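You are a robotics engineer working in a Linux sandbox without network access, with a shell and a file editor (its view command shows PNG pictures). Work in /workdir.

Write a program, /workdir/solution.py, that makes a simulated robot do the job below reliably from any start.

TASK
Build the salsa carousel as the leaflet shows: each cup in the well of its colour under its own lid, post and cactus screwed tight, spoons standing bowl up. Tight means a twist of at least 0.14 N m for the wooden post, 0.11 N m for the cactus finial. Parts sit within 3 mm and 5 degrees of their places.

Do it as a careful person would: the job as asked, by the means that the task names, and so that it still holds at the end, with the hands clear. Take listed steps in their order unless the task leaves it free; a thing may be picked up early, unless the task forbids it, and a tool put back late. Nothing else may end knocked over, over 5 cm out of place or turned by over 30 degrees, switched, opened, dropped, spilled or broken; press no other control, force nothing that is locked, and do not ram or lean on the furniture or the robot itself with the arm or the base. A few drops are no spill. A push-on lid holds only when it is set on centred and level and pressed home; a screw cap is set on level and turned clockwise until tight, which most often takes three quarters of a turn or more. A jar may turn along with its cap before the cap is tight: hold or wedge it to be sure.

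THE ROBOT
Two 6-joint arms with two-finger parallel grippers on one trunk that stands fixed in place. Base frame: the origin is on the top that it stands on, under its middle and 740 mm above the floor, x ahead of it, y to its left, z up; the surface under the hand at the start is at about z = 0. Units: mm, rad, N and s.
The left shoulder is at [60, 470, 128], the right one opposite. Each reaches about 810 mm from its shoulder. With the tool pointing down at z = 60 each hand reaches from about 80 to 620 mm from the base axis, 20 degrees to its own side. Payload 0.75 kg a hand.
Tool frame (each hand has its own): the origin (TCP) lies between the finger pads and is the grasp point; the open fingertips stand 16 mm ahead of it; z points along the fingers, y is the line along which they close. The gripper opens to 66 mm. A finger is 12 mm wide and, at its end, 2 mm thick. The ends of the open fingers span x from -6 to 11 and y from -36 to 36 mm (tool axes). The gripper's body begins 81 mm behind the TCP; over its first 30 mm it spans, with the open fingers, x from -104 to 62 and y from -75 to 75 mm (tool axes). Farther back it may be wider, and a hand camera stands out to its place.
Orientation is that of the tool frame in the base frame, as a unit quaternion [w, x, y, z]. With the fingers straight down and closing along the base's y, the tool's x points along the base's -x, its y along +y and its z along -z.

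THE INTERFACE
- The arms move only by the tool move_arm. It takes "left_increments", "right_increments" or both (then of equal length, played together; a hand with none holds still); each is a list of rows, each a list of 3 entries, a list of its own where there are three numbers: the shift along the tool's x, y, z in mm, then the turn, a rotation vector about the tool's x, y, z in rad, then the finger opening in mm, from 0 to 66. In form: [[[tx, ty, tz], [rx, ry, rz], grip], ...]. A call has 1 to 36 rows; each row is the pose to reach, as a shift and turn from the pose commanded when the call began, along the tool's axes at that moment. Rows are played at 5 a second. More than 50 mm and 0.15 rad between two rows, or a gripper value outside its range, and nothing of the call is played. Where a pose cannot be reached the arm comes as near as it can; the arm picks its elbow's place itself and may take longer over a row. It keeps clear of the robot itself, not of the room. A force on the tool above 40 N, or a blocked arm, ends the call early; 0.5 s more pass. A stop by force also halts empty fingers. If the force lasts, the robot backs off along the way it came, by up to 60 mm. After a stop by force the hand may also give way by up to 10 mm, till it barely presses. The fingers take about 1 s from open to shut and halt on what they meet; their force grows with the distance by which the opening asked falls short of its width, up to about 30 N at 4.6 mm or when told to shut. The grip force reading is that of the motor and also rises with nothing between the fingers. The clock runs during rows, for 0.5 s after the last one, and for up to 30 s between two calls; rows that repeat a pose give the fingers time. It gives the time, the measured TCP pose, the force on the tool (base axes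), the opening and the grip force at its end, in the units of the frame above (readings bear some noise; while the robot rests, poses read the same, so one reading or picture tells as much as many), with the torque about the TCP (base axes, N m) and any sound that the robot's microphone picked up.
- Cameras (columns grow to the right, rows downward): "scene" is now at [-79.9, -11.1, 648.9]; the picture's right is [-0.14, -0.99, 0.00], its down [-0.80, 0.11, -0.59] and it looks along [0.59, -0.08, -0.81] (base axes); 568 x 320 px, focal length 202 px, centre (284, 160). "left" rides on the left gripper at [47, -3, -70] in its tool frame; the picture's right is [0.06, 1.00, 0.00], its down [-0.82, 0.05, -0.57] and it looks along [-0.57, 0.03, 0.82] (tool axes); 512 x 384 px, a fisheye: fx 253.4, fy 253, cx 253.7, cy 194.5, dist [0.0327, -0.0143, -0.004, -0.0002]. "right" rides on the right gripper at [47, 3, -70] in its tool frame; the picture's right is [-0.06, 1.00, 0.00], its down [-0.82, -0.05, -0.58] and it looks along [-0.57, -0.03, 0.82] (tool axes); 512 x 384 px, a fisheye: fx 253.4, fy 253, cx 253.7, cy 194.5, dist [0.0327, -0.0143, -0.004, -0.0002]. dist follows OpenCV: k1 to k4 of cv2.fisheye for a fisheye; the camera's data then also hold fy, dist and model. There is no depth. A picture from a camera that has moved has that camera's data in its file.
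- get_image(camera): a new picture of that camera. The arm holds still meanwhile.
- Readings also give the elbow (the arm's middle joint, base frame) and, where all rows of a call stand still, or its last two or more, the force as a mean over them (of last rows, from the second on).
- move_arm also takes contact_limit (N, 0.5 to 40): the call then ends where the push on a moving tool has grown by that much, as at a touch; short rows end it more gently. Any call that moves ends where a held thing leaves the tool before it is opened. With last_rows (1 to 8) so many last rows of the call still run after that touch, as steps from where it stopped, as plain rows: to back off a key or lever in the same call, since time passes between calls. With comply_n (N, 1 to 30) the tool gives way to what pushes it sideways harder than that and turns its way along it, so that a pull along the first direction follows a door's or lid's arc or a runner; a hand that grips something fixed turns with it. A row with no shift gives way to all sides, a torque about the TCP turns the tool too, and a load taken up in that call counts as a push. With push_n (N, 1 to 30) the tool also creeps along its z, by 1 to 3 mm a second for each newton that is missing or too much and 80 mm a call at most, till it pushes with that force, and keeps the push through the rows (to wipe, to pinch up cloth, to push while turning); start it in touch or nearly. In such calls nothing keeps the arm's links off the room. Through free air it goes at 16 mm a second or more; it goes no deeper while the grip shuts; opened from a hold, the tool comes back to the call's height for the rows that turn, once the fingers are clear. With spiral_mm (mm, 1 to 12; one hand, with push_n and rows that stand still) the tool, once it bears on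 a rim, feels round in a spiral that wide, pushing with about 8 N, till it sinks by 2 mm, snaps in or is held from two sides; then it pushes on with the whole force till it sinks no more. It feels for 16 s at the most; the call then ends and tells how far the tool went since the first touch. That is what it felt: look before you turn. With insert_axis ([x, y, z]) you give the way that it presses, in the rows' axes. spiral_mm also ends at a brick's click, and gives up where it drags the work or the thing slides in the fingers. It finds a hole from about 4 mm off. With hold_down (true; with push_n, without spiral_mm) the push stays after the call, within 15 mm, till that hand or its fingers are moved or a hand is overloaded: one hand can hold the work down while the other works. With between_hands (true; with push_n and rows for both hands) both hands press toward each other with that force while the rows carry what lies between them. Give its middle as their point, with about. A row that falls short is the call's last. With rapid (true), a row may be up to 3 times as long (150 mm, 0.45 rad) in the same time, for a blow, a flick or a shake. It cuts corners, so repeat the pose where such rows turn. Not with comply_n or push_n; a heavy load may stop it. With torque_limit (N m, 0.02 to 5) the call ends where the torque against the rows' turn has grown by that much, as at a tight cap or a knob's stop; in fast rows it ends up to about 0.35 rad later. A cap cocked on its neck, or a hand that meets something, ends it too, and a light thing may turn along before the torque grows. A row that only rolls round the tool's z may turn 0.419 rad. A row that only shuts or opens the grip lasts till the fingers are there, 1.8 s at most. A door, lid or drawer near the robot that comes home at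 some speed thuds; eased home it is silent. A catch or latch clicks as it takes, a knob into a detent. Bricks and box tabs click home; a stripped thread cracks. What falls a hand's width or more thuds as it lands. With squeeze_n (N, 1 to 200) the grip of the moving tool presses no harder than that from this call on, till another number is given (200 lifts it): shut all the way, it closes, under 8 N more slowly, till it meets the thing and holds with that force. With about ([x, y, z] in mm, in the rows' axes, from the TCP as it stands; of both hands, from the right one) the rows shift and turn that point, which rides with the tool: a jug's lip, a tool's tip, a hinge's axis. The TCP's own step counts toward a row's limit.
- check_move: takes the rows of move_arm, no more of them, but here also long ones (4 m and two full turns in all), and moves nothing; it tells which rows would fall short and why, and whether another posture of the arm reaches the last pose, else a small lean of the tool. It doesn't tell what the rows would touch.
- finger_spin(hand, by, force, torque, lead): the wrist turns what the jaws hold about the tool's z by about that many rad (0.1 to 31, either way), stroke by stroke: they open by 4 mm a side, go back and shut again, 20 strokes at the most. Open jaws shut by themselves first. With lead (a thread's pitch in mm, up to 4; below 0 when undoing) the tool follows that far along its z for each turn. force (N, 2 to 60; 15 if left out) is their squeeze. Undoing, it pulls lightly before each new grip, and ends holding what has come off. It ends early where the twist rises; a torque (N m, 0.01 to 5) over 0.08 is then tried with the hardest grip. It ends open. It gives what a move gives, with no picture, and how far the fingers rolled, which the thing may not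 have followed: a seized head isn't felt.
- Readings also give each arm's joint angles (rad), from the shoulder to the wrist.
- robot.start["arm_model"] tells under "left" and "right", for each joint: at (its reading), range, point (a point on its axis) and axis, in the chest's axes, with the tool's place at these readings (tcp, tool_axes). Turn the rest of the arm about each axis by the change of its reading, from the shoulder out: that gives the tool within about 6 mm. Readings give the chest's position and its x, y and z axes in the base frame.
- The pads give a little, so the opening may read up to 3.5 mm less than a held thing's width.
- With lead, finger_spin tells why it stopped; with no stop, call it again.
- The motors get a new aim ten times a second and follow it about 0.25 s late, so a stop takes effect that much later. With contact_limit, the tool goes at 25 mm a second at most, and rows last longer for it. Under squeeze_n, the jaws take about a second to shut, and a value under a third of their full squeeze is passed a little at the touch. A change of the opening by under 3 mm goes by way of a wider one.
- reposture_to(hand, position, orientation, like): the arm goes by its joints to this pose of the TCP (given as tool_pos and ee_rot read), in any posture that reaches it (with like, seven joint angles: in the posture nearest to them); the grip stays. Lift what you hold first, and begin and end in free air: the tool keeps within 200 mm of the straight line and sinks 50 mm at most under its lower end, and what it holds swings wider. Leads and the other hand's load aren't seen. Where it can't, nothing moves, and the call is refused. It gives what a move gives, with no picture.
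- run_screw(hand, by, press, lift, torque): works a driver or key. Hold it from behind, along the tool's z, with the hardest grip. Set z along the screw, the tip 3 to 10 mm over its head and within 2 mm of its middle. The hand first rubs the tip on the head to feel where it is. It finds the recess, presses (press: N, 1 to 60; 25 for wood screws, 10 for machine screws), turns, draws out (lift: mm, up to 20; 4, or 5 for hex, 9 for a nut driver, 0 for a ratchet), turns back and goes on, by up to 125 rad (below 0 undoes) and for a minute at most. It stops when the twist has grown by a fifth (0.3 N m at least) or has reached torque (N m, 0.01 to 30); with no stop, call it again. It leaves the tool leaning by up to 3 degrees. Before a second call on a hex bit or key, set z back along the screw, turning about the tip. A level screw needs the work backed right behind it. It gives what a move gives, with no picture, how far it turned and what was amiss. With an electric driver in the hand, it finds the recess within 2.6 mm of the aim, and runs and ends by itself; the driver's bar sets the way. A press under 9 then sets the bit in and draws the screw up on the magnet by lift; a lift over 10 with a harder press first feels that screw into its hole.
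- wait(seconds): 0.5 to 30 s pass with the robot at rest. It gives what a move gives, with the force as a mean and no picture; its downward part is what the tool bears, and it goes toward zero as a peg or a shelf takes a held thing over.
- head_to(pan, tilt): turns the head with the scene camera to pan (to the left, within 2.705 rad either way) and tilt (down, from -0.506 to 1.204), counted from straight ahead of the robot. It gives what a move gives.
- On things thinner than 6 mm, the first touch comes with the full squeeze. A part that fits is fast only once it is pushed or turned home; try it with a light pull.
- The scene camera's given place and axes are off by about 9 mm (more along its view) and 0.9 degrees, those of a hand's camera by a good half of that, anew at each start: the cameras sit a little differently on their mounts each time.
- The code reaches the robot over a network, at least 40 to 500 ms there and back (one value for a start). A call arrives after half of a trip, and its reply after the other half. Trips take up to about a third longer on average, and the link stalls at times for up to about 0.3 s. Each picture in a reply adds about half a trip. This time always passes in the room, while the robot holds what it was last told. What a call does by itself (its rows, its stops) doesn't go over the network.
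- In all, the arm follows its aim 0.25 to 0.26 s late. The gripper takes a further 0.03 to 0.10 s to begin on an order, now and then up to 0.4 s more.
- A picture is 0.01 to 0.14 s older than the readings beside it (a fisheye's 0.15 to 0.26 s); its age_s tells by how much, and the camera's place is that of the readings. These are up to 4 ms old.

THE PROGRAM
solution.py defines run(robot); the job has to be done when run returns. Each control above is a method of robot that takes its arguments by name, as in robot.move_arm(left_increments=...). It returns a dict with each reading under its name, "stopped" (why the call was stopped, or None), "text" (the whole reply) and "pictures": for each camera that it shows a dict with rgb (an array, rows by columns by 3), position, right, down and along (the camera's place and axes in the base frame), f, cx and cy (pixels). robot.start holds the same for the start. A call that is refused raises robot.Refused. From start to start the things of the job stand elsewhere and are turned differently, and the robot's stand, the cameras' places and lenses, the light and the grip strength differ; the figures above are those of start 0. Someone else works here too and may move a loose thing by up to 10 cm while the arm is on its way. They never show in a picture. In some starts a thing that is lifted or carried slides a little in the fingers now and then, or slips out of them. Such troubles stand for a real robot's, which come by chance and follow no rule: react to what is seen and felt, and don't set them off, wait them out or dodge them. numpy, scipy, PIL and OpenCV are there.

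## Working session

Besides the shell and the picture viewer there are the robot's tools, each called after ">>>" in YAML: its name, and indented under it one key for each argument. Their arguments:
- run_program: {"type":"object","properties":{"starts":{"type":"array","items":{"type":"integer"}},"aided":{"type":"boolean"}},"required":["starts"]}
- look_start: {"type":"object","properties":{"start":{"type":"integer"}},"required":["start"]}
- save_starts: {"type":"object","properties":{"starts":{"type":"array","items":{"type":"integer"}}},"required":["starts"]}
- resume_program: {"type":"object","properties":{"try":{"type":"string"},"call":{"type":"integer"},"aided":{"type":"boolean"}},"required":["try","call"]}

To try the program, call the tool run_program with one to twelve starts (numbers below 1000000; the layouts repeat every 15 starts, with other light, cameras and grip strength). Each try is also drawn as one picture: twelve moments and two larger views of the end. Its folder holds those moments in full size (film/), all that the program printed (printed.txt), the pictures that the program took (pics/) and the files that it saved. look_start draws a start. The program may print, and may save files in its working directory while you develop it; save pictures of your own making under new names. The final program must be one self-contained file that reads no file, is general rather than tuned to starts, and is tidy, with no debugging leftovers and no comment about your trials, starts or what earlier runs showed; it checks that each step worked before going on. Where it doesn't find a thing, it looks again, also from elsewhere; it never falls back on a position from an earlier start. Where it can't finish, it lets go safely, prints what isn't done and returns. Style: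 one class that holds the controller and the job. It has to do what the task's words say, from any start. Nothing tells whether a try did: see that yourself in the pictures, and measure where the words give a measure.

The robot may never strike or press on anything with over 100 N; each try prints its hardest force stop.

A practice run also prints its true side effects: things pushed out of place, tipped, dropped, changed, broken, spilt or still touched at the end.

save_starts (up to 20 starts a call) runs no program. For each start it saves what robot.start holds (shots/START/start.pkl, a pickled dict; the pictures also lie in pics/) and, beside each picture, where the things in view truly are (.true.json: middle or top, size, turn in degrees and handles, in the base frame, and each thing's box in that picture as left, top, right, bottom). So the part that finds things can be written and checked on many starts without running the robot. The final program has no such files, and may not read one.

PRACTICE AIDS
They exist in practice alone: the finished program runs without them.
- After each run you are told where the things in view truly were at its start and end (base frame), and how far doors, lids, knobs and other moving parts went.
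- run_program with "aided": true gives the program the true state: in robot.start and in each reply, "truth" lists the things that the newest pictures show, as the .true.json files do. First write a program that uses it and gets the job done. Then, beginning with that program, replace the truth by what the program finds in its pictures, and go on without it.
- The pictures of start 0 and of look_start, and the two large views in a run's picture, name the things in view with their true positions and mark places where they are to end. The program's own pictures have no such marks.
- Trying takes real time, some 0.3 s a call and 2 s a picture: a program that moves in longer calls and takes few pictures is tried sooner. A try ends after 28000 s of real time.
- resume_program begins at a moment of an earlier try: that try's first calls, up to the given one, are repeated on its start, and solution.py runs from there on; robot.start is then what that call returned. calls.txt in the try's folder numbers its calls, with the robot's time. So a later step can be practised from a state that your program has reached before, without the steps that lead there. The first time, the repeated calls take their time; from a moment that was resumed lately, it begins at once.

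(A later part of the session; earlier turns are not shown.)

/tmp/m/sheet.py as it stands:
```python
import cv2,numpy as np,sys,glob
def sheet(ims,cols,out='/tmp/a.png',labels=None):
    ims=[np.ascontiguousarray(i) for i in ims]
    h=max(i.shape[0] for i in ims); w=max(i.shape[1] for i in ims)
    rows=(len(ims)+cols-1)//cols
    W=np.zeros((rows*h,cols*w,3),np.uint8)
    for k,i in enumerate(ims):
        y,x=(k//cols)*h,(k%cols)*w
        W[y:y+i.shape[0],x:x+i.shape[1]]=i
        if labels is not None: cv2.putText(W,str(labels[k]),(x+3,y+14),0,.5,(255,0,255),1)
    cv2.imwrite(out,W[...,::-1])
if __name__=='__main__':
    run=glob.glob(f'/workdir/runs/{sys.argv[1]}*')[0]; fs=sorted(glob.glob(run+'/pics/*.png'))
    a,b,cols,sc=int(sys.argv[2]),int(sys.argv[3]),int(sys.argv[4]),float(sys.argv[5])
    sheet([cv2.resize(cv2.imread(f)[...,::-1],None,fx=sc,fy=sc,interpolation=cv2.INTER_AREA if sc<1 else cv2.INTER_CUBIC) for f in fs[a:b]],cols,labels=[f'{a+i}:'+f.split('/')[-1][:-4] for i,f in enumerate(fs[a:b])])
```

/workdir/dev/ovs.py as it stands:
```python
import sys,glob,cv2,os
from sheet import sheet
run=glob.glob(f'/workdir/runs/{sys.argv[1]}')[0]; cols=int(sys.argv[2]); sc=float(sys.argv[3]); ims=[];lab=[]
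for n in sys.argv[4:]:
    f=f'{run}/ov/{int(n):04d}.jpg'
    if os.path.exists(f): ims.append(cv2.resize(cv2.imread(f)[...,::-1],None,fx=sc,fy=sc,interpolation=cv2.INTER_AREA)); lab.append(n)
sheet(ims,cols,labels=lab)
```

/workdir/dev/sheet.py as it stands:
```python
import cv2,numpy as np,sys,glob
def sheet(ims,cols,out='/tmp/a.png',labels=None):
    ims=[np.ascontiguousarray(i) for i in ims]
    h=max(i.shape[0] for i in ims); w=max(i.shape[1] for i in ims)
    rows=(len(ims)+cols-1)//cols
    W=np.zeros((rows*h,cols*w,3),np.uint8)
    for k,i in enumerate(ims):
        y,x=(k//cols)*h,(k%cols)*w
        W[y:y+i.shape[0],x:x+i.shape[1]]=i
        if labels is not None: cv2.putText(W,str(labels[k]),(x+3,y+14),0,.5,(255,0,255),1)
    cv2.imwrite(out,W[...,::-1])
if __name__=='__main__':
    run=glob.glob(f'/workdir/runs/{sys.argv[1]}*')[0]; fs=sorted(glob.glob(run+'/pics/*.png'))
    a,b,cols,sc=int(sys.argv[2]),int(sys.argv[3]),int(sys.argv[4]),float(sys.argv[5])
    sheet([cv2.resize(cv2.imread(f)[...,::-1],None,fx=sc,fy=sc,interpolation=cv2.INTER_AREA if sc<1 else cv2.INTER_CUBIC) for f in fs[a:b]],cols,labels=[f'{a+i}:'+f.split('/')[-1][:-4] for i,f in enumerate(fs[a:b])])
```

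```bash
cd /workdir/dev; sed -n 360,700p p7_job.py
```

```text
        return thing.righting_grips if thing.righting_grips and lean_of(self.place(thing)) > 60 else thing.grips

    def set_aside(self, thing, goal=None):
        """Puts a thing on a free spot, as upright as can be; if upright, then so that it can be taken on to a goal."""
        kept, where, families = (thing.parent, thing.relative), self.place(thing), self.grips_for_table(thing)
        if self.best_grasp(thing, families, lambda *_: 0) is None:
            return False
        now, twirl = lean_of(where), np.arctan2(*where[2, :2]) * (np.hypot(*where[2, :2]) > 0.2)
        leans = [lean for lean in thing.leans if lean < max(now, thing.leans[0]) + 10]
        leans += [now] * int(now > leans[-1] + 10)
        for lean, spot in product(leans, islice(self.free_spots(thing, bool(goal)), 8)):
            seat = pose(spot) @ grounded(thing.body, turn([np.radians(lean), 0, 0]) @ turn_z(twirl))
            plan = self.plan_transfer(thing, None, seat, families) if now - lean < 125 else None
            if plan and goal and lean == 0:
                thing.parent, thing.relative = None, seat
                plan = self.plan_transfer(thing, *goal) and plan
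                thing.parent, thing.relative = kept
            if plan:
                self.pick(plan)
                self.insert(plan.arm, None, seat)
                self.let_go(plan.arm, None)
                if 0 < lean < 60:
                    self.put(thing, None, pose(spot), [15, 15, 0.1, 0.001, 0.001, 0.01])
                self.spot(plan.arm, thing)
                return True
        return False

    def make_room(self, thing, seated_too=False):
        """Sets aside a neighbour that hinders the hand in taking a thing. Tells whether there was one."""
        def cost():
            plan = self.best_grasp(thing, self.grips_for_table(thing), lambda *_: 0)
            return plan.cost if plan else np.inf

        gaps = {name: np.linalg.norm(self.middle(other) - self.middle(thing)) for name, other in self.things.items()
                if other.grips and other is not thing and not self.riders(other)
                and (other.parent is None or (seated_too and other.colour in WELL_COLOURS and not other.twist))}
        for other in [self.things[name] for name in sorted(gaps, key=gaps.get) if gaps[name] < 170]:
            before, other.found = cost(), False
            after, other.found = cost(), True
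            if after <= before - 2.5 and self.set_aside(other):
                return True
        return False

    def shove(self, thing):
        """Pushes a thing out of a corner of the table with the shut fingers. Tells whether there was a way."""
        points, middle = apply(self.place(thing), thing.body.points), self.middle(thing)
        around, without = self.surroundings([thing]), self.surroundings([], [thing])
        best, low = (np.inf, None, None, None), max(middle[2] / 2, 6.5)
        for ahead in [level(np.radians(azimuth)) for azimuth in ROUND] if points[:, 2].min() < 10 else ():
            gaps = [distances(without[1], points + way * ahead).min() for way in range(0, 71, 10)]
            if min(gaps) < min(gaps[0], 0) - 3 or gaps[-1] < gaps[0] + 10:
                continue
            start = pose(middle * [1, 1, 0] + (((points - middle) @ ahead).min() - 12) * ahead + low * UP)
            for arm, tilt, azimuth in product(self.arms, (0, 25, -25), ROUND[::3]):
                tool = start @ grasp_pose(grip(0, 0, ()), azimuth, tilt)
                way = [pose(shift) @ tool for shift in (70 * UP, 0 * UP, 40 * ahead, 80 * ahead, 70 * (ahead + UP))]
                cost = abs(tilt) / 15 - gaps[-1] / 5 + self.dice.uniform(0, self.setbacks)
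                for tools, solids in ((way[:2], around), (way[1:], without)):
                    cost += self.posture_cost(arm, tools, 0, *solids) if cost < best[0] else 0
                if cost < best[0]:
                    best = cost, arm, way, ahead
        _, arm, way, ahead = best
        if arm:
            self.park(but=arm)
            self.travel(arm, self.joints_for(arm, way[0]), 0)
            self.look(arm)
            self.put(thing, None, pose(70 * ahead) @ self.place(thing), [15, 15, 2, 0.2, 0.2, 0.2])
            self.doubt(thing)
            self.slide(arm, *way[1:], step=5)
        return arm is not None

    def aboard(self, thing):
        """Whether a thing that is not in its place touches the carousel."""
        return thing.seat is None and any(other.seat is not None for other in self.touching(thing, self.place(thing)))

    def rescue(self, thing, due):
        """Takes a step toward getting a fallen thing off the carousel, unless it can go straight to its place."""
        seat = self.seat_for(thing)
        if self.sits(thing, seat) or (due and self.plan_transfer(thing, self.things[thing.host], seat)):
            return False
        if not (self.set_aside(thing) or self.shove(thing) or self.make_room(thing, True)):
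            return False
        self.doubt(thing)
        self.unchecked = True
        return True

    # ----- Moving the carousel

    def clear_site(self, where):
        """Sets aside whatever lies where the turntable will stand over the foot."""
        for thing in self.things.values():
            if thing.grips and thing.parent is None and thing.name != "turntable":
                gap = np.linalg.norm((apply(self.place(thing), thing.body.points) - where[:3, 3])[:, :2], axis=1).min()
                if gap < 109 and not self.set_aside(thing):
                    raise RuntimeError(f"the {thing.name} cannot be taken out of the way")

    def choose_site(self):
        """Slides the foot if it stands too far off for an upright hand, or leaves no room for the turntable."""
        foot = self.things["foot"]
        fixed = make_solids([*self.scene([thing for thing in self.things.values() if thing.grips or thing is foot]),
                             *self.stands()])
        rim = apply(self.place(foot), self.things["turntable"].body.points)

        def flaw(shift):
            centre = self.place(foot)[:3, 3] + shift
            reach = min(np.linalg.norm((centre - arm.chain.points[0])[:2]) for arm in self.arms)
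            return max(reach - SCREW_REACH, 1 - distances(fixed, rim + shift).min())

        if flaw(0) < 0:
            return
        shift = min(np.array(list(product(range(-120, 121, 8), range(-120, 121, 8), [0])), float),
                    key=lambda each: max(flaw(each), -10) + np.linalg.norm(each) / 20)
        self.clear_site(pose(shift) @ self.place(foot))
        plan = self.plan_sweep(foot, DRAG_GRIPS, [pose(shift)])
        if plan is None:
            raise RuntimeError("no grasp slides the foot nearer")
        self.reach_for(plan)
        self.close_on(plan)
        self.attach(foot, plan.arm)
        try:
            self.slide(plan.arm, pose(shift) @ plan.arm.relative, step=3, free=False)
            self.relax(plan.arm)
        finally:
            self.put(foot, None, pose(self.place(foot)[:3, 3] * [1, 1, 0]), [3, 3, 0.1, 0.001, 0.001, 0.01])
        self.withdraw(plan.arm)
        self.spot(plan.arm, foot)

    def bearing(self, thing, seat):
        """By how many degrees the turntable must turn for a seat to face the arm nearest to a thing."""
        if thing.host in ON_AXIS:
            return 0.0
        centre = self.place(self.things["turntable"])[:3, 3]
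        shoulder = min((arm.chain.points[0] for arm in self.arms),
                       key=lambda point: np.linalg.norm(point - self.middle(thing)))
        outward = (self.place(self.things[thing.host]) @ seat)[:3, 3] - centre
        return np.degrees(wrap(heading(shoulder - centre) - heading(outward)))

    def crank(self, degrees):
        """Turns the turntable by up to this much, with a socket between the loosely shut fingers."""
        table = self.things["turntable"]
        centre = self.place(table)[:3, 3]
        for stroke in np.sign(degrees) * np.unique(np.minimum(abs(degrees), (25, 45, 70, 100)))[::-1]:
            plan = self.plan_sweep(table, CRANK_GRIPS, [spin(part * stroke, centre) for part in (0.25, 0.5, 0.75, 1)])
            if plan and (plan.cost < 9 or abs(stroke) <= 25):
                break
        else:
            raise RuntimeError("no grasp turns the turntable")
        self.reach_for(plan)
        self.play(plan.arm, [], plan.family.width + 2.5, rests=2)
        centre, before = self.place(table)[:3, 3], plan.arm.relative
        try:
            self.orbit(plan.arm, centre, stroke, 4, rests=3)
        finally:
            turned = heading(apply(plan.arm.relative, PAD) - centre) - heading(apply(before, PAD) - centre)
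            table.relative = table.relative @ spin(np.degrees(turned))
            self.loosen(table, [0.3, 0.3, 0, 0.002, 0.002, 0.03])
        self.withdraw(plan.arm)
        self.spot(plan.arm, table)

    # ----- The job

    def seat_for(self, thing):
        taken = [other.seat for other in self.things.values() if other.host == thing.host and other is not thing]
        return min((seat for seat in thing.seats if not any(seat is other for other in taken)),
                   key=lambda seat: (not self.sits(thing, seat), abs(self.bearing(thing, seat))))

    def fit(self, thing):
        """Takes a thing to its place, first turning the turntable, changing the grasp or making room if need be."""
        host, seat = self.things[thing.host], self.seat_for(thing)
        for attempt in range(9):
            if self.sits(thing, seat) and self.visit(thing) and self.sits(thing, seat):
                return self.settle(thing, seat)
            self.tour()
            lean = lean_of(self.place(thing))
            plan = self.plan_transfer(thing, host, seat) if lean < 120 else None
            cost = plan.cost if plan else np.inf
            awkward = cost > 5.5 + abs(thing.grips[0].tilts[0]) / 15
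            if awkward and lean < 120 and not self.aboard(thing) and abs(self.bearing(thing, seat)) > 20:
                self.crank(self.bearing(thing, seat))
            elif awkward and self.make_room(thing):
                continue
            elif (plan is None or (cost > 11 and lean > 60 and attempt < 4)) and self.set_aside(thing, (host, seat)):
                continue
            elif plan is None:
                if not self.shove(thing):
                    break
            else:
                self.pick(plan)
                self.insert(plan.arm, host, seat)
                self.let_go(plan.arm, host)
                return self.confirm(plan.arm, thing, seat)
        self.doubt(thing)
        raise RuntimeError(f"no grasp takes the {thing.name} to its place")

    def roll(self, arm, degrees, step, **options):
        """Rolls the wrist alone, clockwise as seen from above."""
        change = np.radians(degrees) * np.eye(6)[5] * np.sign(arm.chain.axes[5, 2])
        return self.play(arm, [arm.expected + part * change for part in eased(abs(degrees) / step + 0.01)], **options)

    def stroke(self, arm, degrees, twist):
        """Turns what is gripped clockwise by up to this much. Tells whether it resisted with more than the twist."""
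        torque = f"{arm.name}_wrist_torque"
        for _ in range(2):
            reply = self.roll(arm, degrees / 2, 6, free=False, torque_limit=twist)
            if reply["stopped"] or reply[torque][2] > twist + 0.03:
                readings = [0.0, 0.0]
                while len(readings) < 18 and (len(readings) < 7 or np.mean(readings[-3:]) > twist):
                    readings.append(self.roll(arm, 1, 1, free=False)[torque][2])
                    if np.mean(readings[-3:]) > twist + 1.5 * WRIST_FRICTION:
                        return True
                return np.mean(readings[-8:]) > twist + WRIST_FRICTION
        return False

    def square_up(self, plan, start):
        """Rolls the open fingers back for a stroke and centres them on the thing. Gives the degrees of roll left."""
        arm, thing = plan.arm, plan.thing
        back = np.degrees((arm.joints[5] - start) * np.sign(arm.chain.axes[5, 2]))
        askew = np.degrees(heading((inverse(self.place(thing)) @ arm.relative)[:3, 0]))
        ahead = (askew + back + 8) % 180 - 8 if len(thing.yaws) > 1 else 0
        self.roll(arm, ahead - back, 20)
        local = (inverse(self.place(thing)) @ arm.relative)[:3, :3]
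        self.home_in(arm, self.place(thing) @ pose(plan.grasp[:3, 3], align(local[:, 2], -UP) @ local), 1.5, 2.2)
        self.play(arm, [], slack=True)
        return 180 - ahead

    def tighten(self, thing):
        """Screws a thing down, half a turn a stroke, till it resists with more than its twist."""
        centre, host = self.place(thing)[:3, 3], self.things[thing.host]
        plan = self.plan_sweep(thing, thing.screw_grips, [spin(-degrees, centre) for degrees in range(30, 181, 30)])
        if plan is None:
            raise RuntimeError(f"no grasp turns the {thing.name}")
        self.reach_for(plan)
        arm, start = plan.arm, plan.arm.joints[5]
        for _ in range(18):
            if not self.sits(thing, thing.seat):
                thing.seat = None
                raise RuntimeError(f"the {thing.name} sits askew on its thread")
            self.settle(thing, thing.seat)
            degrees = self.square_up(plan, start)
            self.close_on(plan)
            before, centre, thing.turned = arm.joints[5], arm.relative[:3, 3], True
            resists = self.stroke(arm, degrees, thing.twist)
            jammed = resists and self.offset(thing, host, thing.seat)[0][2] > 4.5
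            if jammed:
                self.roll(arm, -np.degrees(abs(arm.joints[5] - start)), 6)
            self.relax(arm)
            thing.relative = thing.relative @ spin(np.degrees((before - arm.joints[5]) * np.sign(arm.chain.axes[5, 2])))
            self.loosen(thing, [0.1, 0.1, 0.7, 0.003, 0.003, 0.06 + 0.1 * resists])
            dragged = max(np.linalg.norm((arm.relative[:3, 3] - centre)[:2]), 1.5)
            self.loosen(self.things["foot"], dragged * np.array([1, 1, 0, 0, 0, 0.01]))
            self.play(arm, [], plan.family.opening, rests=4)
            self.look(arm, thing, self.things["turntable"])
            if resists and not jammed:
                thing.tight = True
                self.settle(thing, thing.seat)
                return self.withdraw(arm)
        raise RuntimeError(f"the {thing.name} does not get tight")

    def note_fall(self, arm):
        """A thing that fell right over its old or its new place is looked for there first."""
        thing, arm.held, self.unchecked = arm.held, None, True
        self.attach(thing, None)
        self.lose(thing)
        for host, seat in filter(None, (thing.origin, thing.goal)):
            if np.hypot(*self.offset(thing, host, seat)[0][:2]) < 10:
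                self.put(thing, host, seat, [4, 4, 2, 0.08, 0.08, 0.2])

    def recover(self):
        """Puts back whatever is held and takes the hands out of the way."""
        for arm in self.arms:
            if arm.held:
                self.play(arm, [], rests=6)
                if self.holds(arm):
                    self.put_back(arm)
                else:
                    self.note_fall(arm)
            if arm.family:
                self.withdraw(arm)

    def persist(self, step):
        """Carries out a step, setting things right and trying again after each setback. Tells whether it worked."""
        start = self.clock
        for self.setbacks in takewhile(lambda _: self.clock < start + PATIENCE, range(9)):
            try:
                self.recover()
                step()
                return True
            except (RuntimeError, ValueError, cv2.error, self.robot.Refused) as trouble:
                print(f"Setback: {trouble}.")
        return False

    def undone(self):
        return [thing for stage in STAGES for thing in self.things.values()
                if thing.name.endswith(stage) and (thing.seat is None or (thing.twist and not thing.tight))]

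    def advance(self):
        """Does one of the things that are left to do, in the leaflet's order."""
        self.tour()
        if self.unchecked:
            self.inspect()
            self.tour()
        if not self.undone():
            return
        stage = self.undone()[0].name.split()[-1]
        choices = sorted((each for each in self.undone() if each.name.endswith(stage)),
                         key=lambda each: (not each.astray, abs(self.bearing(each, self.seat_for(each)))))
        if any(self.aboard(each) and self.rescue(each, each in choices) for each in self.undone()):
            return
        thing = choices[self.setbacks // 3 % len(choices)]
        if stage in ("ring", "turntable"):
            self.choose_site()
        if stage == "turntable":
            self.clear_site(self.place(self.things["foot"]))
        if thing.seat is None:
            self.fit(thing)
        if thing.twist:
            self.tighten(thing)
        self.unchecked = not self.undone()

    def prepare(self):
        for arm in self.arms:
            self.calibrate_camera(arm)
            self.travel(arm, self.parking(arm), MAX_OPENING)
        self.survey()

    def build(self):
        going = self.persist(self.prepare)
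        for _ in range(2 * len(self.things)):
            going = going and (self.undone() or self.unchecked) and self.persist(self.advance)
        if not self.persist(self.park):
            for arm in self.arms:
                self.play(arm, [], MAX_OPENING, rests=6)
        left = ", ".join(thing.name for thing in self.undone())
        print(f"Not done: {left}." if left else "The carousel is built.")


def run(robot):
    CarouselBuilder(robot).build()
```

```bash
cd /workdir/dev; python3 ovs.py /workdir/runs/023_start133 3 1 312 315 317 319 327 329 334 336 361; awk -F'[][]' '$2>=315 && $2<=351' ../runs/023_start133/dev.txt | grep look | sed 's/.*FAIL/FAIL/' | cut -c1-250
```

```text
FAIL:  yaws [118.0, 117.0, None, None]
FAIL:  turntable err [-4.3  6.3  0.3] tilt 0/0.1 yaws [118.0, 117.0, None, None]
FAIL:  yaws [118.0, 117.0, None, None]
FAIL:  turntable err [-4.2  6.4  0.3] tilt 0/0.1 yaws [118.0, 117.0, None, None]
FAIL:post  yaws [118.0, 117.0, None, None]
FAIL:  turntable err [-4.2  6.4  0.3] tilt 0/0.1 yaws [118.0, 117.0, None, None]
FAIL:  yaws [118.0, 117.0, None, None]
FAIL:  turntable err [-4.2  6.4  0.3] tilt 0/0.1 yaws [118.0, 117.0, None, None]
FAIL:  yaws [118.0, 117.0, None, None]
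FAIL:  turntable err [-4.2  6.5  0.3] tilt 0/0.1 yaws [118.0, 117.0, None, None]
FAIL:  yaws [118.0, 117.0, None, None]Traceback (most recent call last):
  File "/workdir/dev/ovs.py", line 3, in <module>
    run=glob.glob(f'/workdir/runs/{sys.argv[1]}')[0]; cols=int(sys.argv[2]); sc=float(sys.argv[3]); ims=[];lab=[]
        ~~~~~~~~~~~~~~~~~~~~~~~~~~~~~~~~~~~~~~~~~^^^
IndexError: list index out of range
```

View /tmp/a.png

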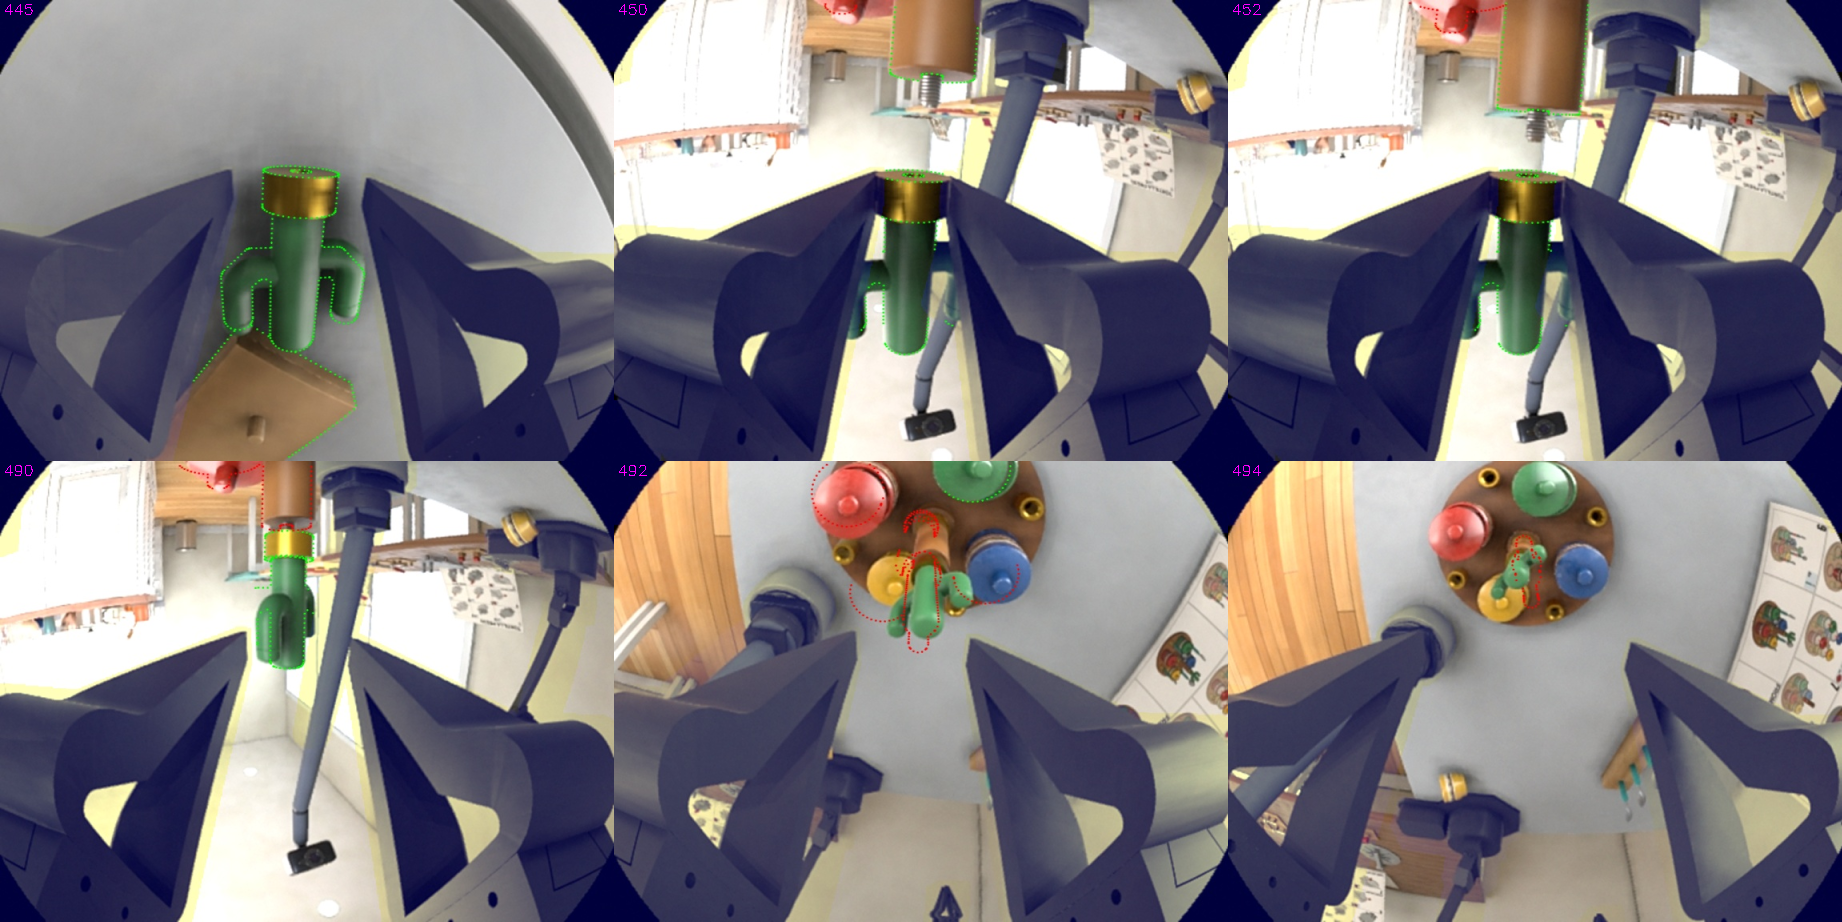

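```bash
cd /workdir/dev; python3 ovs.py 023_start133 3 1.2 312 315 317 319 327 329 334 336 361
```

```text
(no output)
```

View /tmp/a.png

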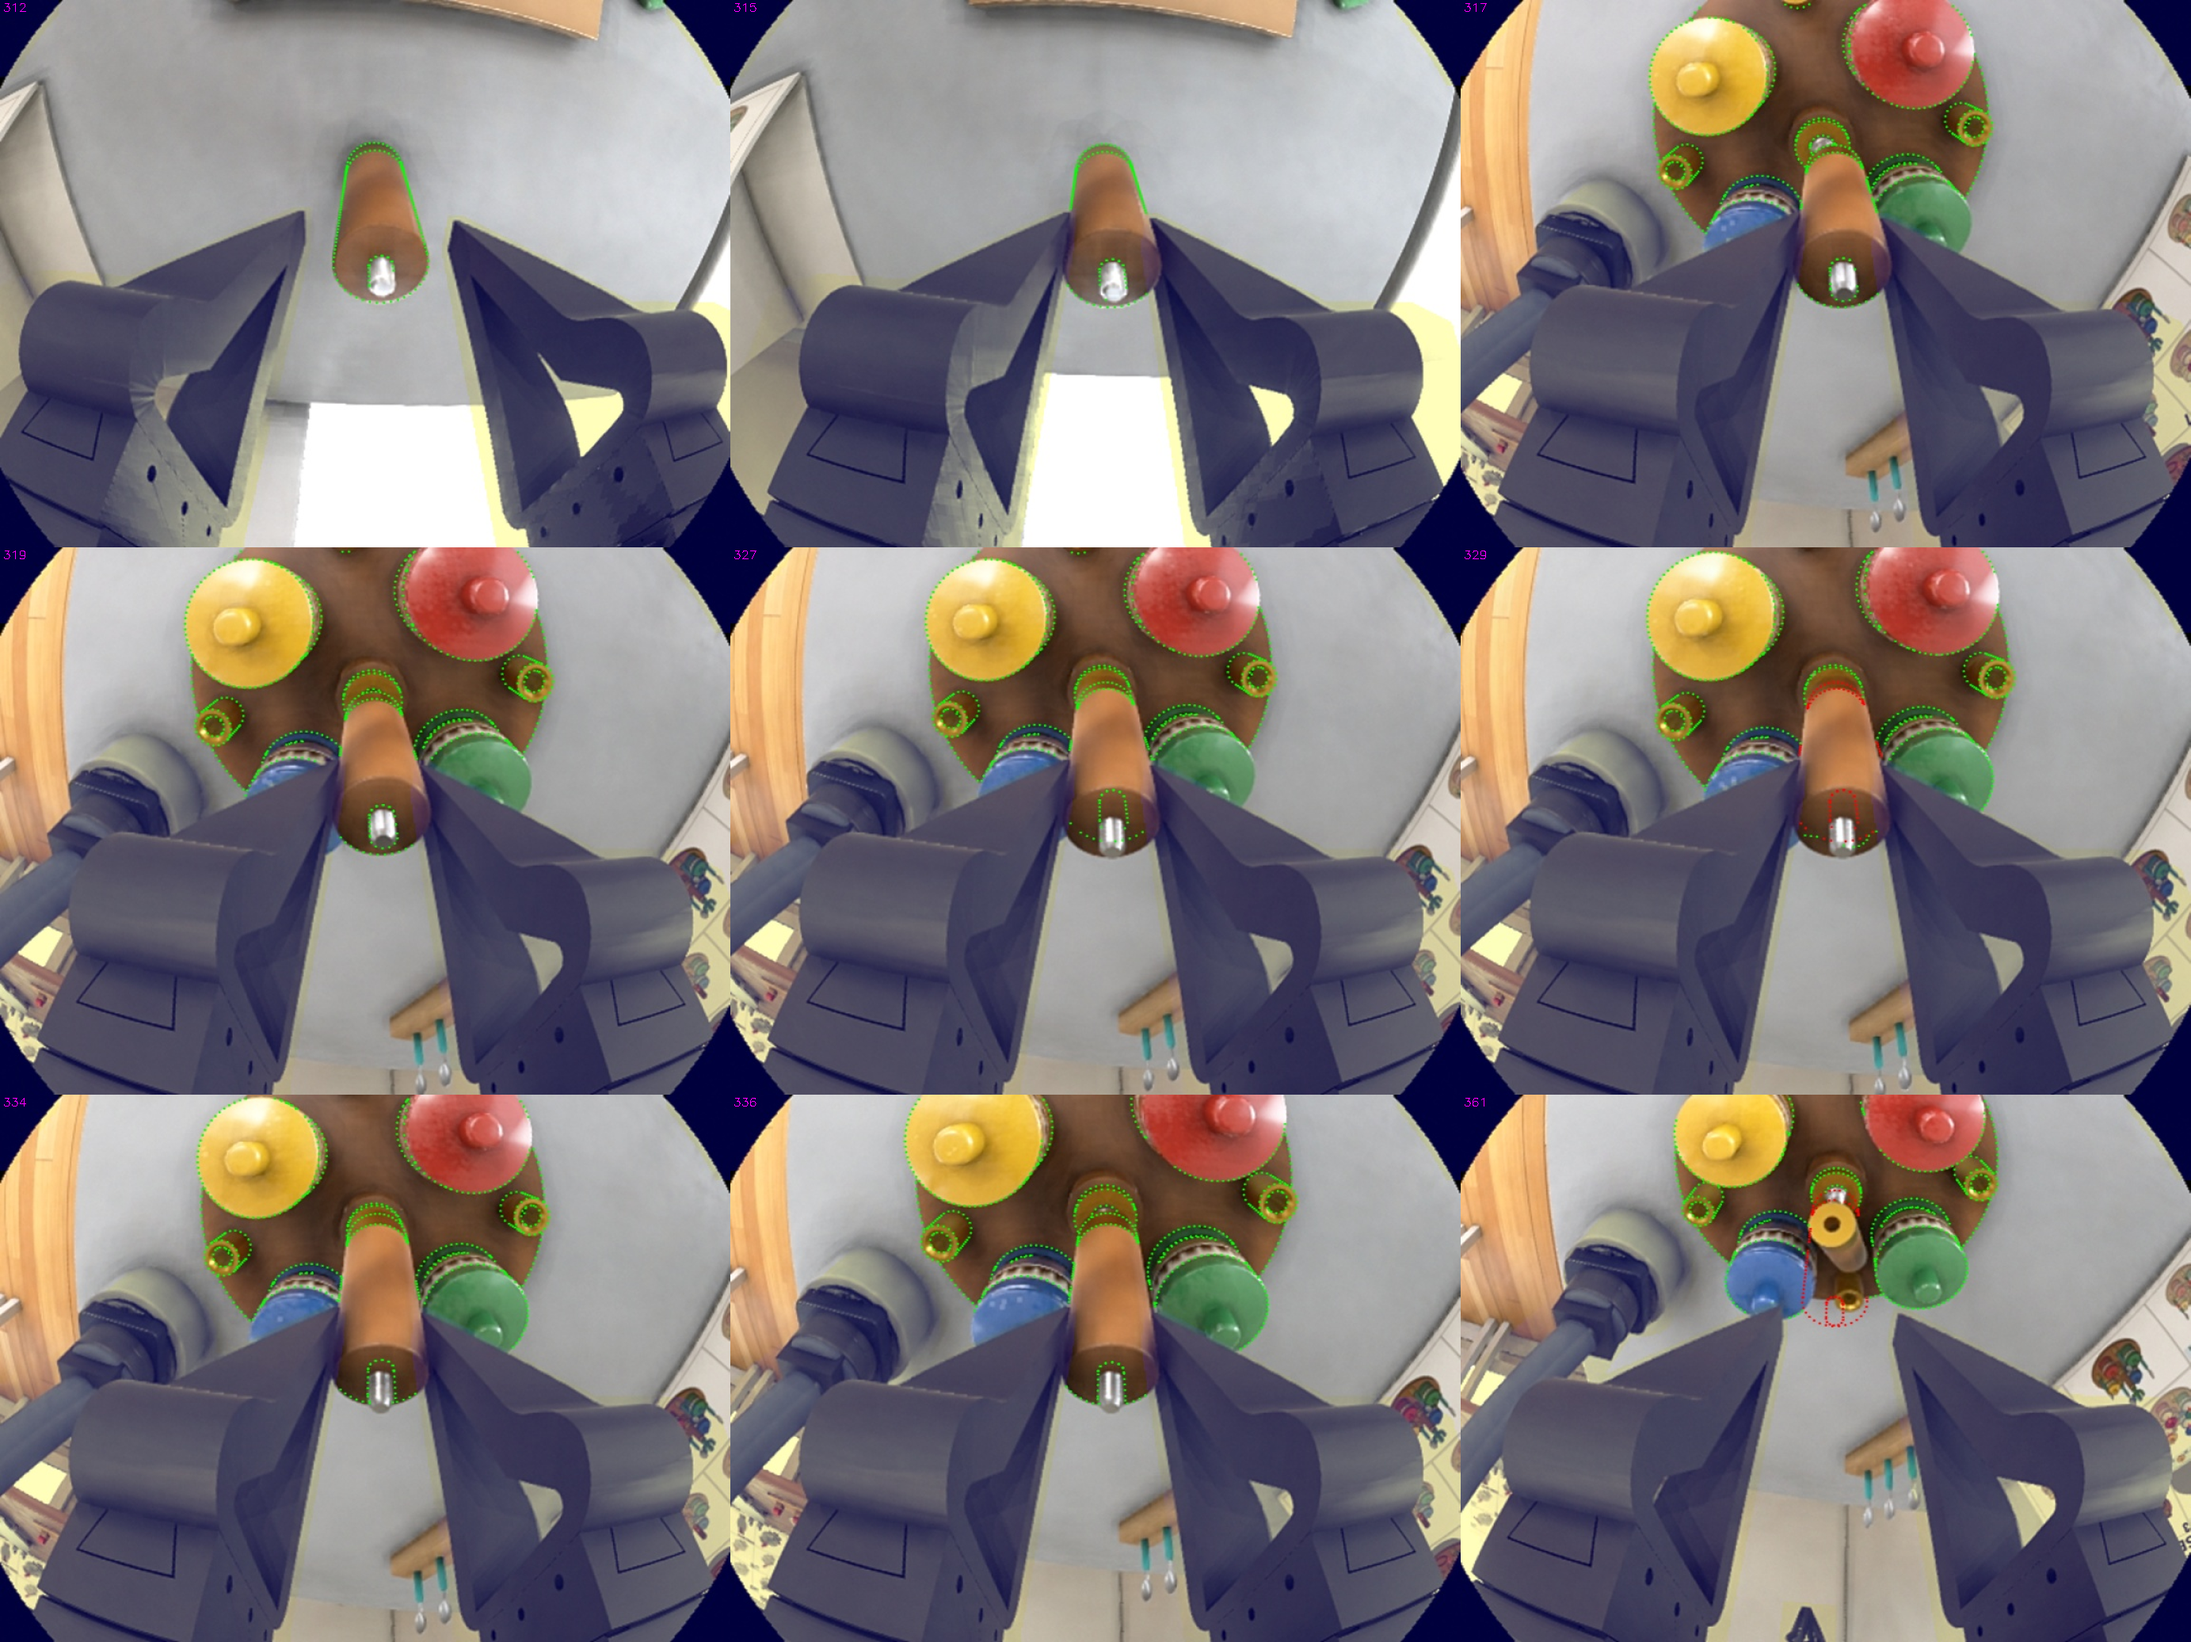

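```bash
cd /workdir/dev; cat devwrap.py | head -170
```

```text
# ======== DEV ONLY ========
import pickle, time, os, traceback, json
np.set_printoptions(precision=1, suppress=True, linewidth=200)
TRUE = {'turntable': 'wooden turntable', 'foot': 'carousel foot', 'ring': 'glide ring', 'collar': 'brass collar', 'post': 'wooden post', 'cactus': 'cactus finial'}
for c in WELL_COLOURS: TRUE[c + ' cup'] = c + ' salsa cup'; TRUE[c + ' lid'] = c + ' cup lid'
DEG = np.array([1, 1, 1, 57.3, 57.3, 57.3])
class Spy:
    def __init__(s, robot, n=0):
        s.robot, s.start, s.Refused, s.n, s.log, s.truth, s.f, s.reply = robot, robot.start, robot.Refused, n, [], {}, open('dev.txt', 'w', 1), None
    def say(s, *a): print(f'[{s.n}]', *a, file=s.f)
    def __getattr__(s, name):
        def call(**k):
            s.n += 1
            try: r = getattr(s.robot, name)(**k)
            except s.Refused as e: s.say('REFUSED', name, e); raise
            s.log.append((s.n, name, k, {a: ({c: {x: y for x, y in p.items() if x != 'rgb'} for c, p in b.items()} if a == 'pictures' else b) for a, b in r.items()}))
            if name != 'get_image': s.reply = r
            t = r.get('truth')
            if t is not None: s.truth = {x['name']: x for x in (t['things'] if isinstance(t, dict) else t)}
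            extra = [l for l in r['text'].split('\n') if not l.startswith(('t:', 'left_', 'right_', 'chest', 'head', 'left joints', 'right joints'))]
            if name != 'get_image' and (extra or r['stopped']): s.say('TEXT', name, r['stopped'], extra)
            return r
        return call
def overlay(b, view, z=1.5):
    im = cv2.resize(np.clip(view.rgb, 0, 255).astype(np.uint8), None, fx=z, fy=z, interpolation=cv2.INTER_CUBIC)
    bl = cv2.resize(view.blind.astype(np.uint8), im.shape[1::-1], interpolation=cv2.INTER_NEAREST) > 0; im[bl, 2] = im[bl, 2] // 2 + 60
    view.pose = b.place(view.camera)
    for t in b.things.values():
        if not t.found or (t.seen is None and view.dist is not None): continue
        w = b.place(t); e = body_edges(view, t.body, w, b.scene(but=[t])); col = {True: (0, 255, 0), False: (255, 0, 0), None: (255, 0, 255)}[t.seen]
        for u in project(view, apply(w, e.points)): cv2.circle(im, (int(((u[0] + .5) * z - .5) * 16), int(((u[1] + .5) * z - .5) * 16)), 10, col, -1, cv2.LINE_AA, 4)
    return im
class Dev(CarouselBuilder):
    def say(s, *a): s.robot.say(*a)
    def accept(s, node, camera, fit, floor):
        m = twist_between(s.place(node), fit.pose); r = super().accept(node, camera, fit, floor)
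        s.notes = getattr(s, 'notes', []) + [f'{node.name}:{fit.share:.2f}/{np.linalg.norm(m[:3]):.1f}/{np.linalg.norm(m[3:])*57:.1f}']
        return r
    def look(s, arm, *wanted):
        s.notes = []; r = super().look(arm, *wanted)
        os.makedirs('ov', exist_ok=True); cv2.imwrite(f'ov/{s.robot.n:04d}.jpg', overlay(s, arm.view)[..., ::-1])
        s.robot.log.append((s.robot.n, 'look', arm.name, dict(tool=arm.relative, width=arm.width, camera=s.place(arm.camera), held=arm.held and arm.held.name, things={n: (s.place(t), t.seen) for n, t in s.things.items() if t.found})))
        tr = ''
        for t in wanted:
            x = s.robot.truth.get(TRUE.get(t.name))
            if x: tr += f" {t.name} err {apply(s.place(t), t.body.middle) - x['centre']} tilt {x['tilt']}/{np.degrees(np.arccos(min(1,s.place(t)[2,2]))):.1f}"
        tr += ' yaws ' + str([s.robot.truth.get(TRUE[n], {}).get('yaw') for n in ('foot', 'turntable', 'post', 'cactus')])
        s.say('look', arm.name, [t.name for t in wanted], r, ' '.join(s.notes), 'FAIL:' + ','.join(n for n, t in s.things.items() if t.seen is False), tr)
        return r
    def play(s, arm, path, opening=None, rests=1, free=True, **o):
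        q0, s0 = arm.joints, arm.sense; r = super().play(arm, path, opening, rests, free, **o)
        goal = path[-1] if len(path) else q0
        m = twist_between(forward(arm.chain, goal, arm.error)[0], arm.relative) * DEG
        s.robot.log.append((s.robot.n, 'play', arm.name, dict(q0=q0, s0=s0, goal=goal, q=arm.joints, cmd=arm.command, sense=arm.sense, free=free, held=arm.held and arm.held.name, n=len(path))))
        s.say('  play', arm.name[0], len(path), 'at', arm.relative[:3, 3], 'miss', m, 'w', arm.width, 'F', np.array(r[arm.name + '_force']), 'Tz', r[arm.name + '_wrist_torque'][2], '' if free else 'contact', 'j5', round(np.degrees(arm.joints[5]), 1), round(np.degrees(arm.command[5]), 1))
        return r
    def best_grasp(s, thing, *a):
        t = time.process_time(); p = super().best_grasp(thing, *a)
        s.say('PLAN', thing.name, p and (p.arm.name, round(float(p.cost), 1), round(np.degrees(np.arccos(min(1, -p.grasp[2, 2]))))), 'cpu', round(time.process_time() - t, 1)); return p
    def lower(s, arm, host, seat):
        r = super().lower(arm, host, seat); o = s.offset(arm.held, host, seat); s.say('LOWERED', arm.held.name, o[0], round(np.degrees(o[1]), 1)); return r
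    def sits(s, thing, seat):
        r = super().sits(thing, seat); o = s.offset(thing, s.things[thing.host], seat); abs(o[0]).max() < 20 and s.say('SITS', thing.name, r, o[0], round(np.degrees(o[1]), 1)); return r
    def search(s, view, thing, *a, **k):
        r = super().search(view, thing, *a, **k); s.say('search', view.camera.name, thing.name, r, s.place(thing)[:3, 3], round(s.place(thing)[2, 2], 1))
        return r
    def survey(s):
        super().survey(); os.makedirs('ov', exist_ok=True); cv2.imwrite(f'ov/{s.robot.n:04d}.jpg', overlay(s, s.photograph())[..., ::-1])
    def persist(s, step):
        def logged():
            if s.setbacks >= 7: raise KeyError('dev: enough setbacks')
            try: return step()
            except (RuntimeError, ValueError, cv2.error, s.robot.Refused) as e: s.say('SETBACK', repr(e), ' < '.join(f.name for f in traceback.extract_tb(e.__traceback__)[::-1][:6])); raise
        r = super().persist(logged); s.checkpoint('left ' + str(len(s.undone())))
        if STOP(s): raise KeyError('dev: stop')
        return r
    def prepare(s):
        if RESUME is None: super().prepare()
    def inspect(s): s.say('INSPECT'); return super().inspect()
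    def make_room(s, t, *a): s.say('MAKE ROOM', t.name, a); return super().make_room(t, *a)
    def study(s, t, p): s.say('STUDY', t.name, p); r = super().study(t, p); s.say('STUDIED', r, s.middle(t), round(lean_of(s.place(t)))); return r
    def caught(s, a): r = super().caught(a); s.say('CAUGHT', r); return r
    def shove(s, t): s.say('SHOVE', t.name); r = super().shove(t); s.say('SHOVED', r); return r
    def rescue(s, t, d): s.say('RESCUE', t.name, d); r = super().rescue(t, d); s.say('RESCUED', r); return r
    def lose(s, t): s.say('LOSE', t.name); return super().lose(t)
    def recover(s):
        try: return super().recover()
        except (RuntimeError, s.robot.Refused) as e: s.say('SETBACK in recover', e, ' < '.join(f.name for f in traceback.extract_tb(e.__traceback__)[::-1][:5])); raise
    def stroke(s, a, d, t): r = super().stroke(a, d, t); s.say('STROKE', round(d), r); return r
    def settle(s, t, seat): o = s.offset(t, s.things[t.host], seat); s.say('SETTLE', t.name, o[0], round(np.degrees(o[1]), 1)); return super().settle(t, seat)
    def crank(s, d): s.say('CRANK', round(d)); return super().crank(d)
    def set_aside(s, t, g=None): s.say('ASIDE', t.name); return super().set_aside(t, g)
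    def checkpoint(s, label):
        d = {k: v for k, v in s.__dict__.items() if k != 'robot'}
        for a in s.arms: a.view = None
        pickle.dump(d, open(f'ck_{s.robot.n:04d}.pkl', 'wb')); s.say('CHECKPOINT', label, 't', s.robot.reply and s.robot.reply['t'], 'cpu', round(time.process_time()), 'wall', round(time.time() - T0))
T0 = time.time(); STOP = lambda b: False
def dev_start(robot, resume=None):
    if resume is None: return Dev(Spy(robot))
    b = Dev.__new__(Dev); b.__dict__.update(pickle.load(open(resume, 'rb'))); b.robot = Spy(robot, int(resume[-8:-4]))
    fresh = {d['name']: d for d in inventory()}; b.__dict__.setdefault('unchecked', False); b.__dict__.setdefault('clock', 0)
    for n, t in b.things.items():
        if t.seat is not None: t.seat = min(fresh[n]['seats'], key=lambda x: abs(x - t.seat).sum())
        t.__dict__.update(fresh[n]); t.__dict__.setdefault('astray', False); t.__dict__.setdefault('turned', False)
    return b
def run(robot):
    global RESUME
    if robot.start['t'] < 1: RESUME = None
    b = dev_start(robot, RESUME)
    try: b.build()
    except Exception: b.say(traceback.format_exc()); print(traceback.format_exc()[-200:])
    finally: pickle.dump(b.robot.log, open('log.pkl', 'wb'))
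```

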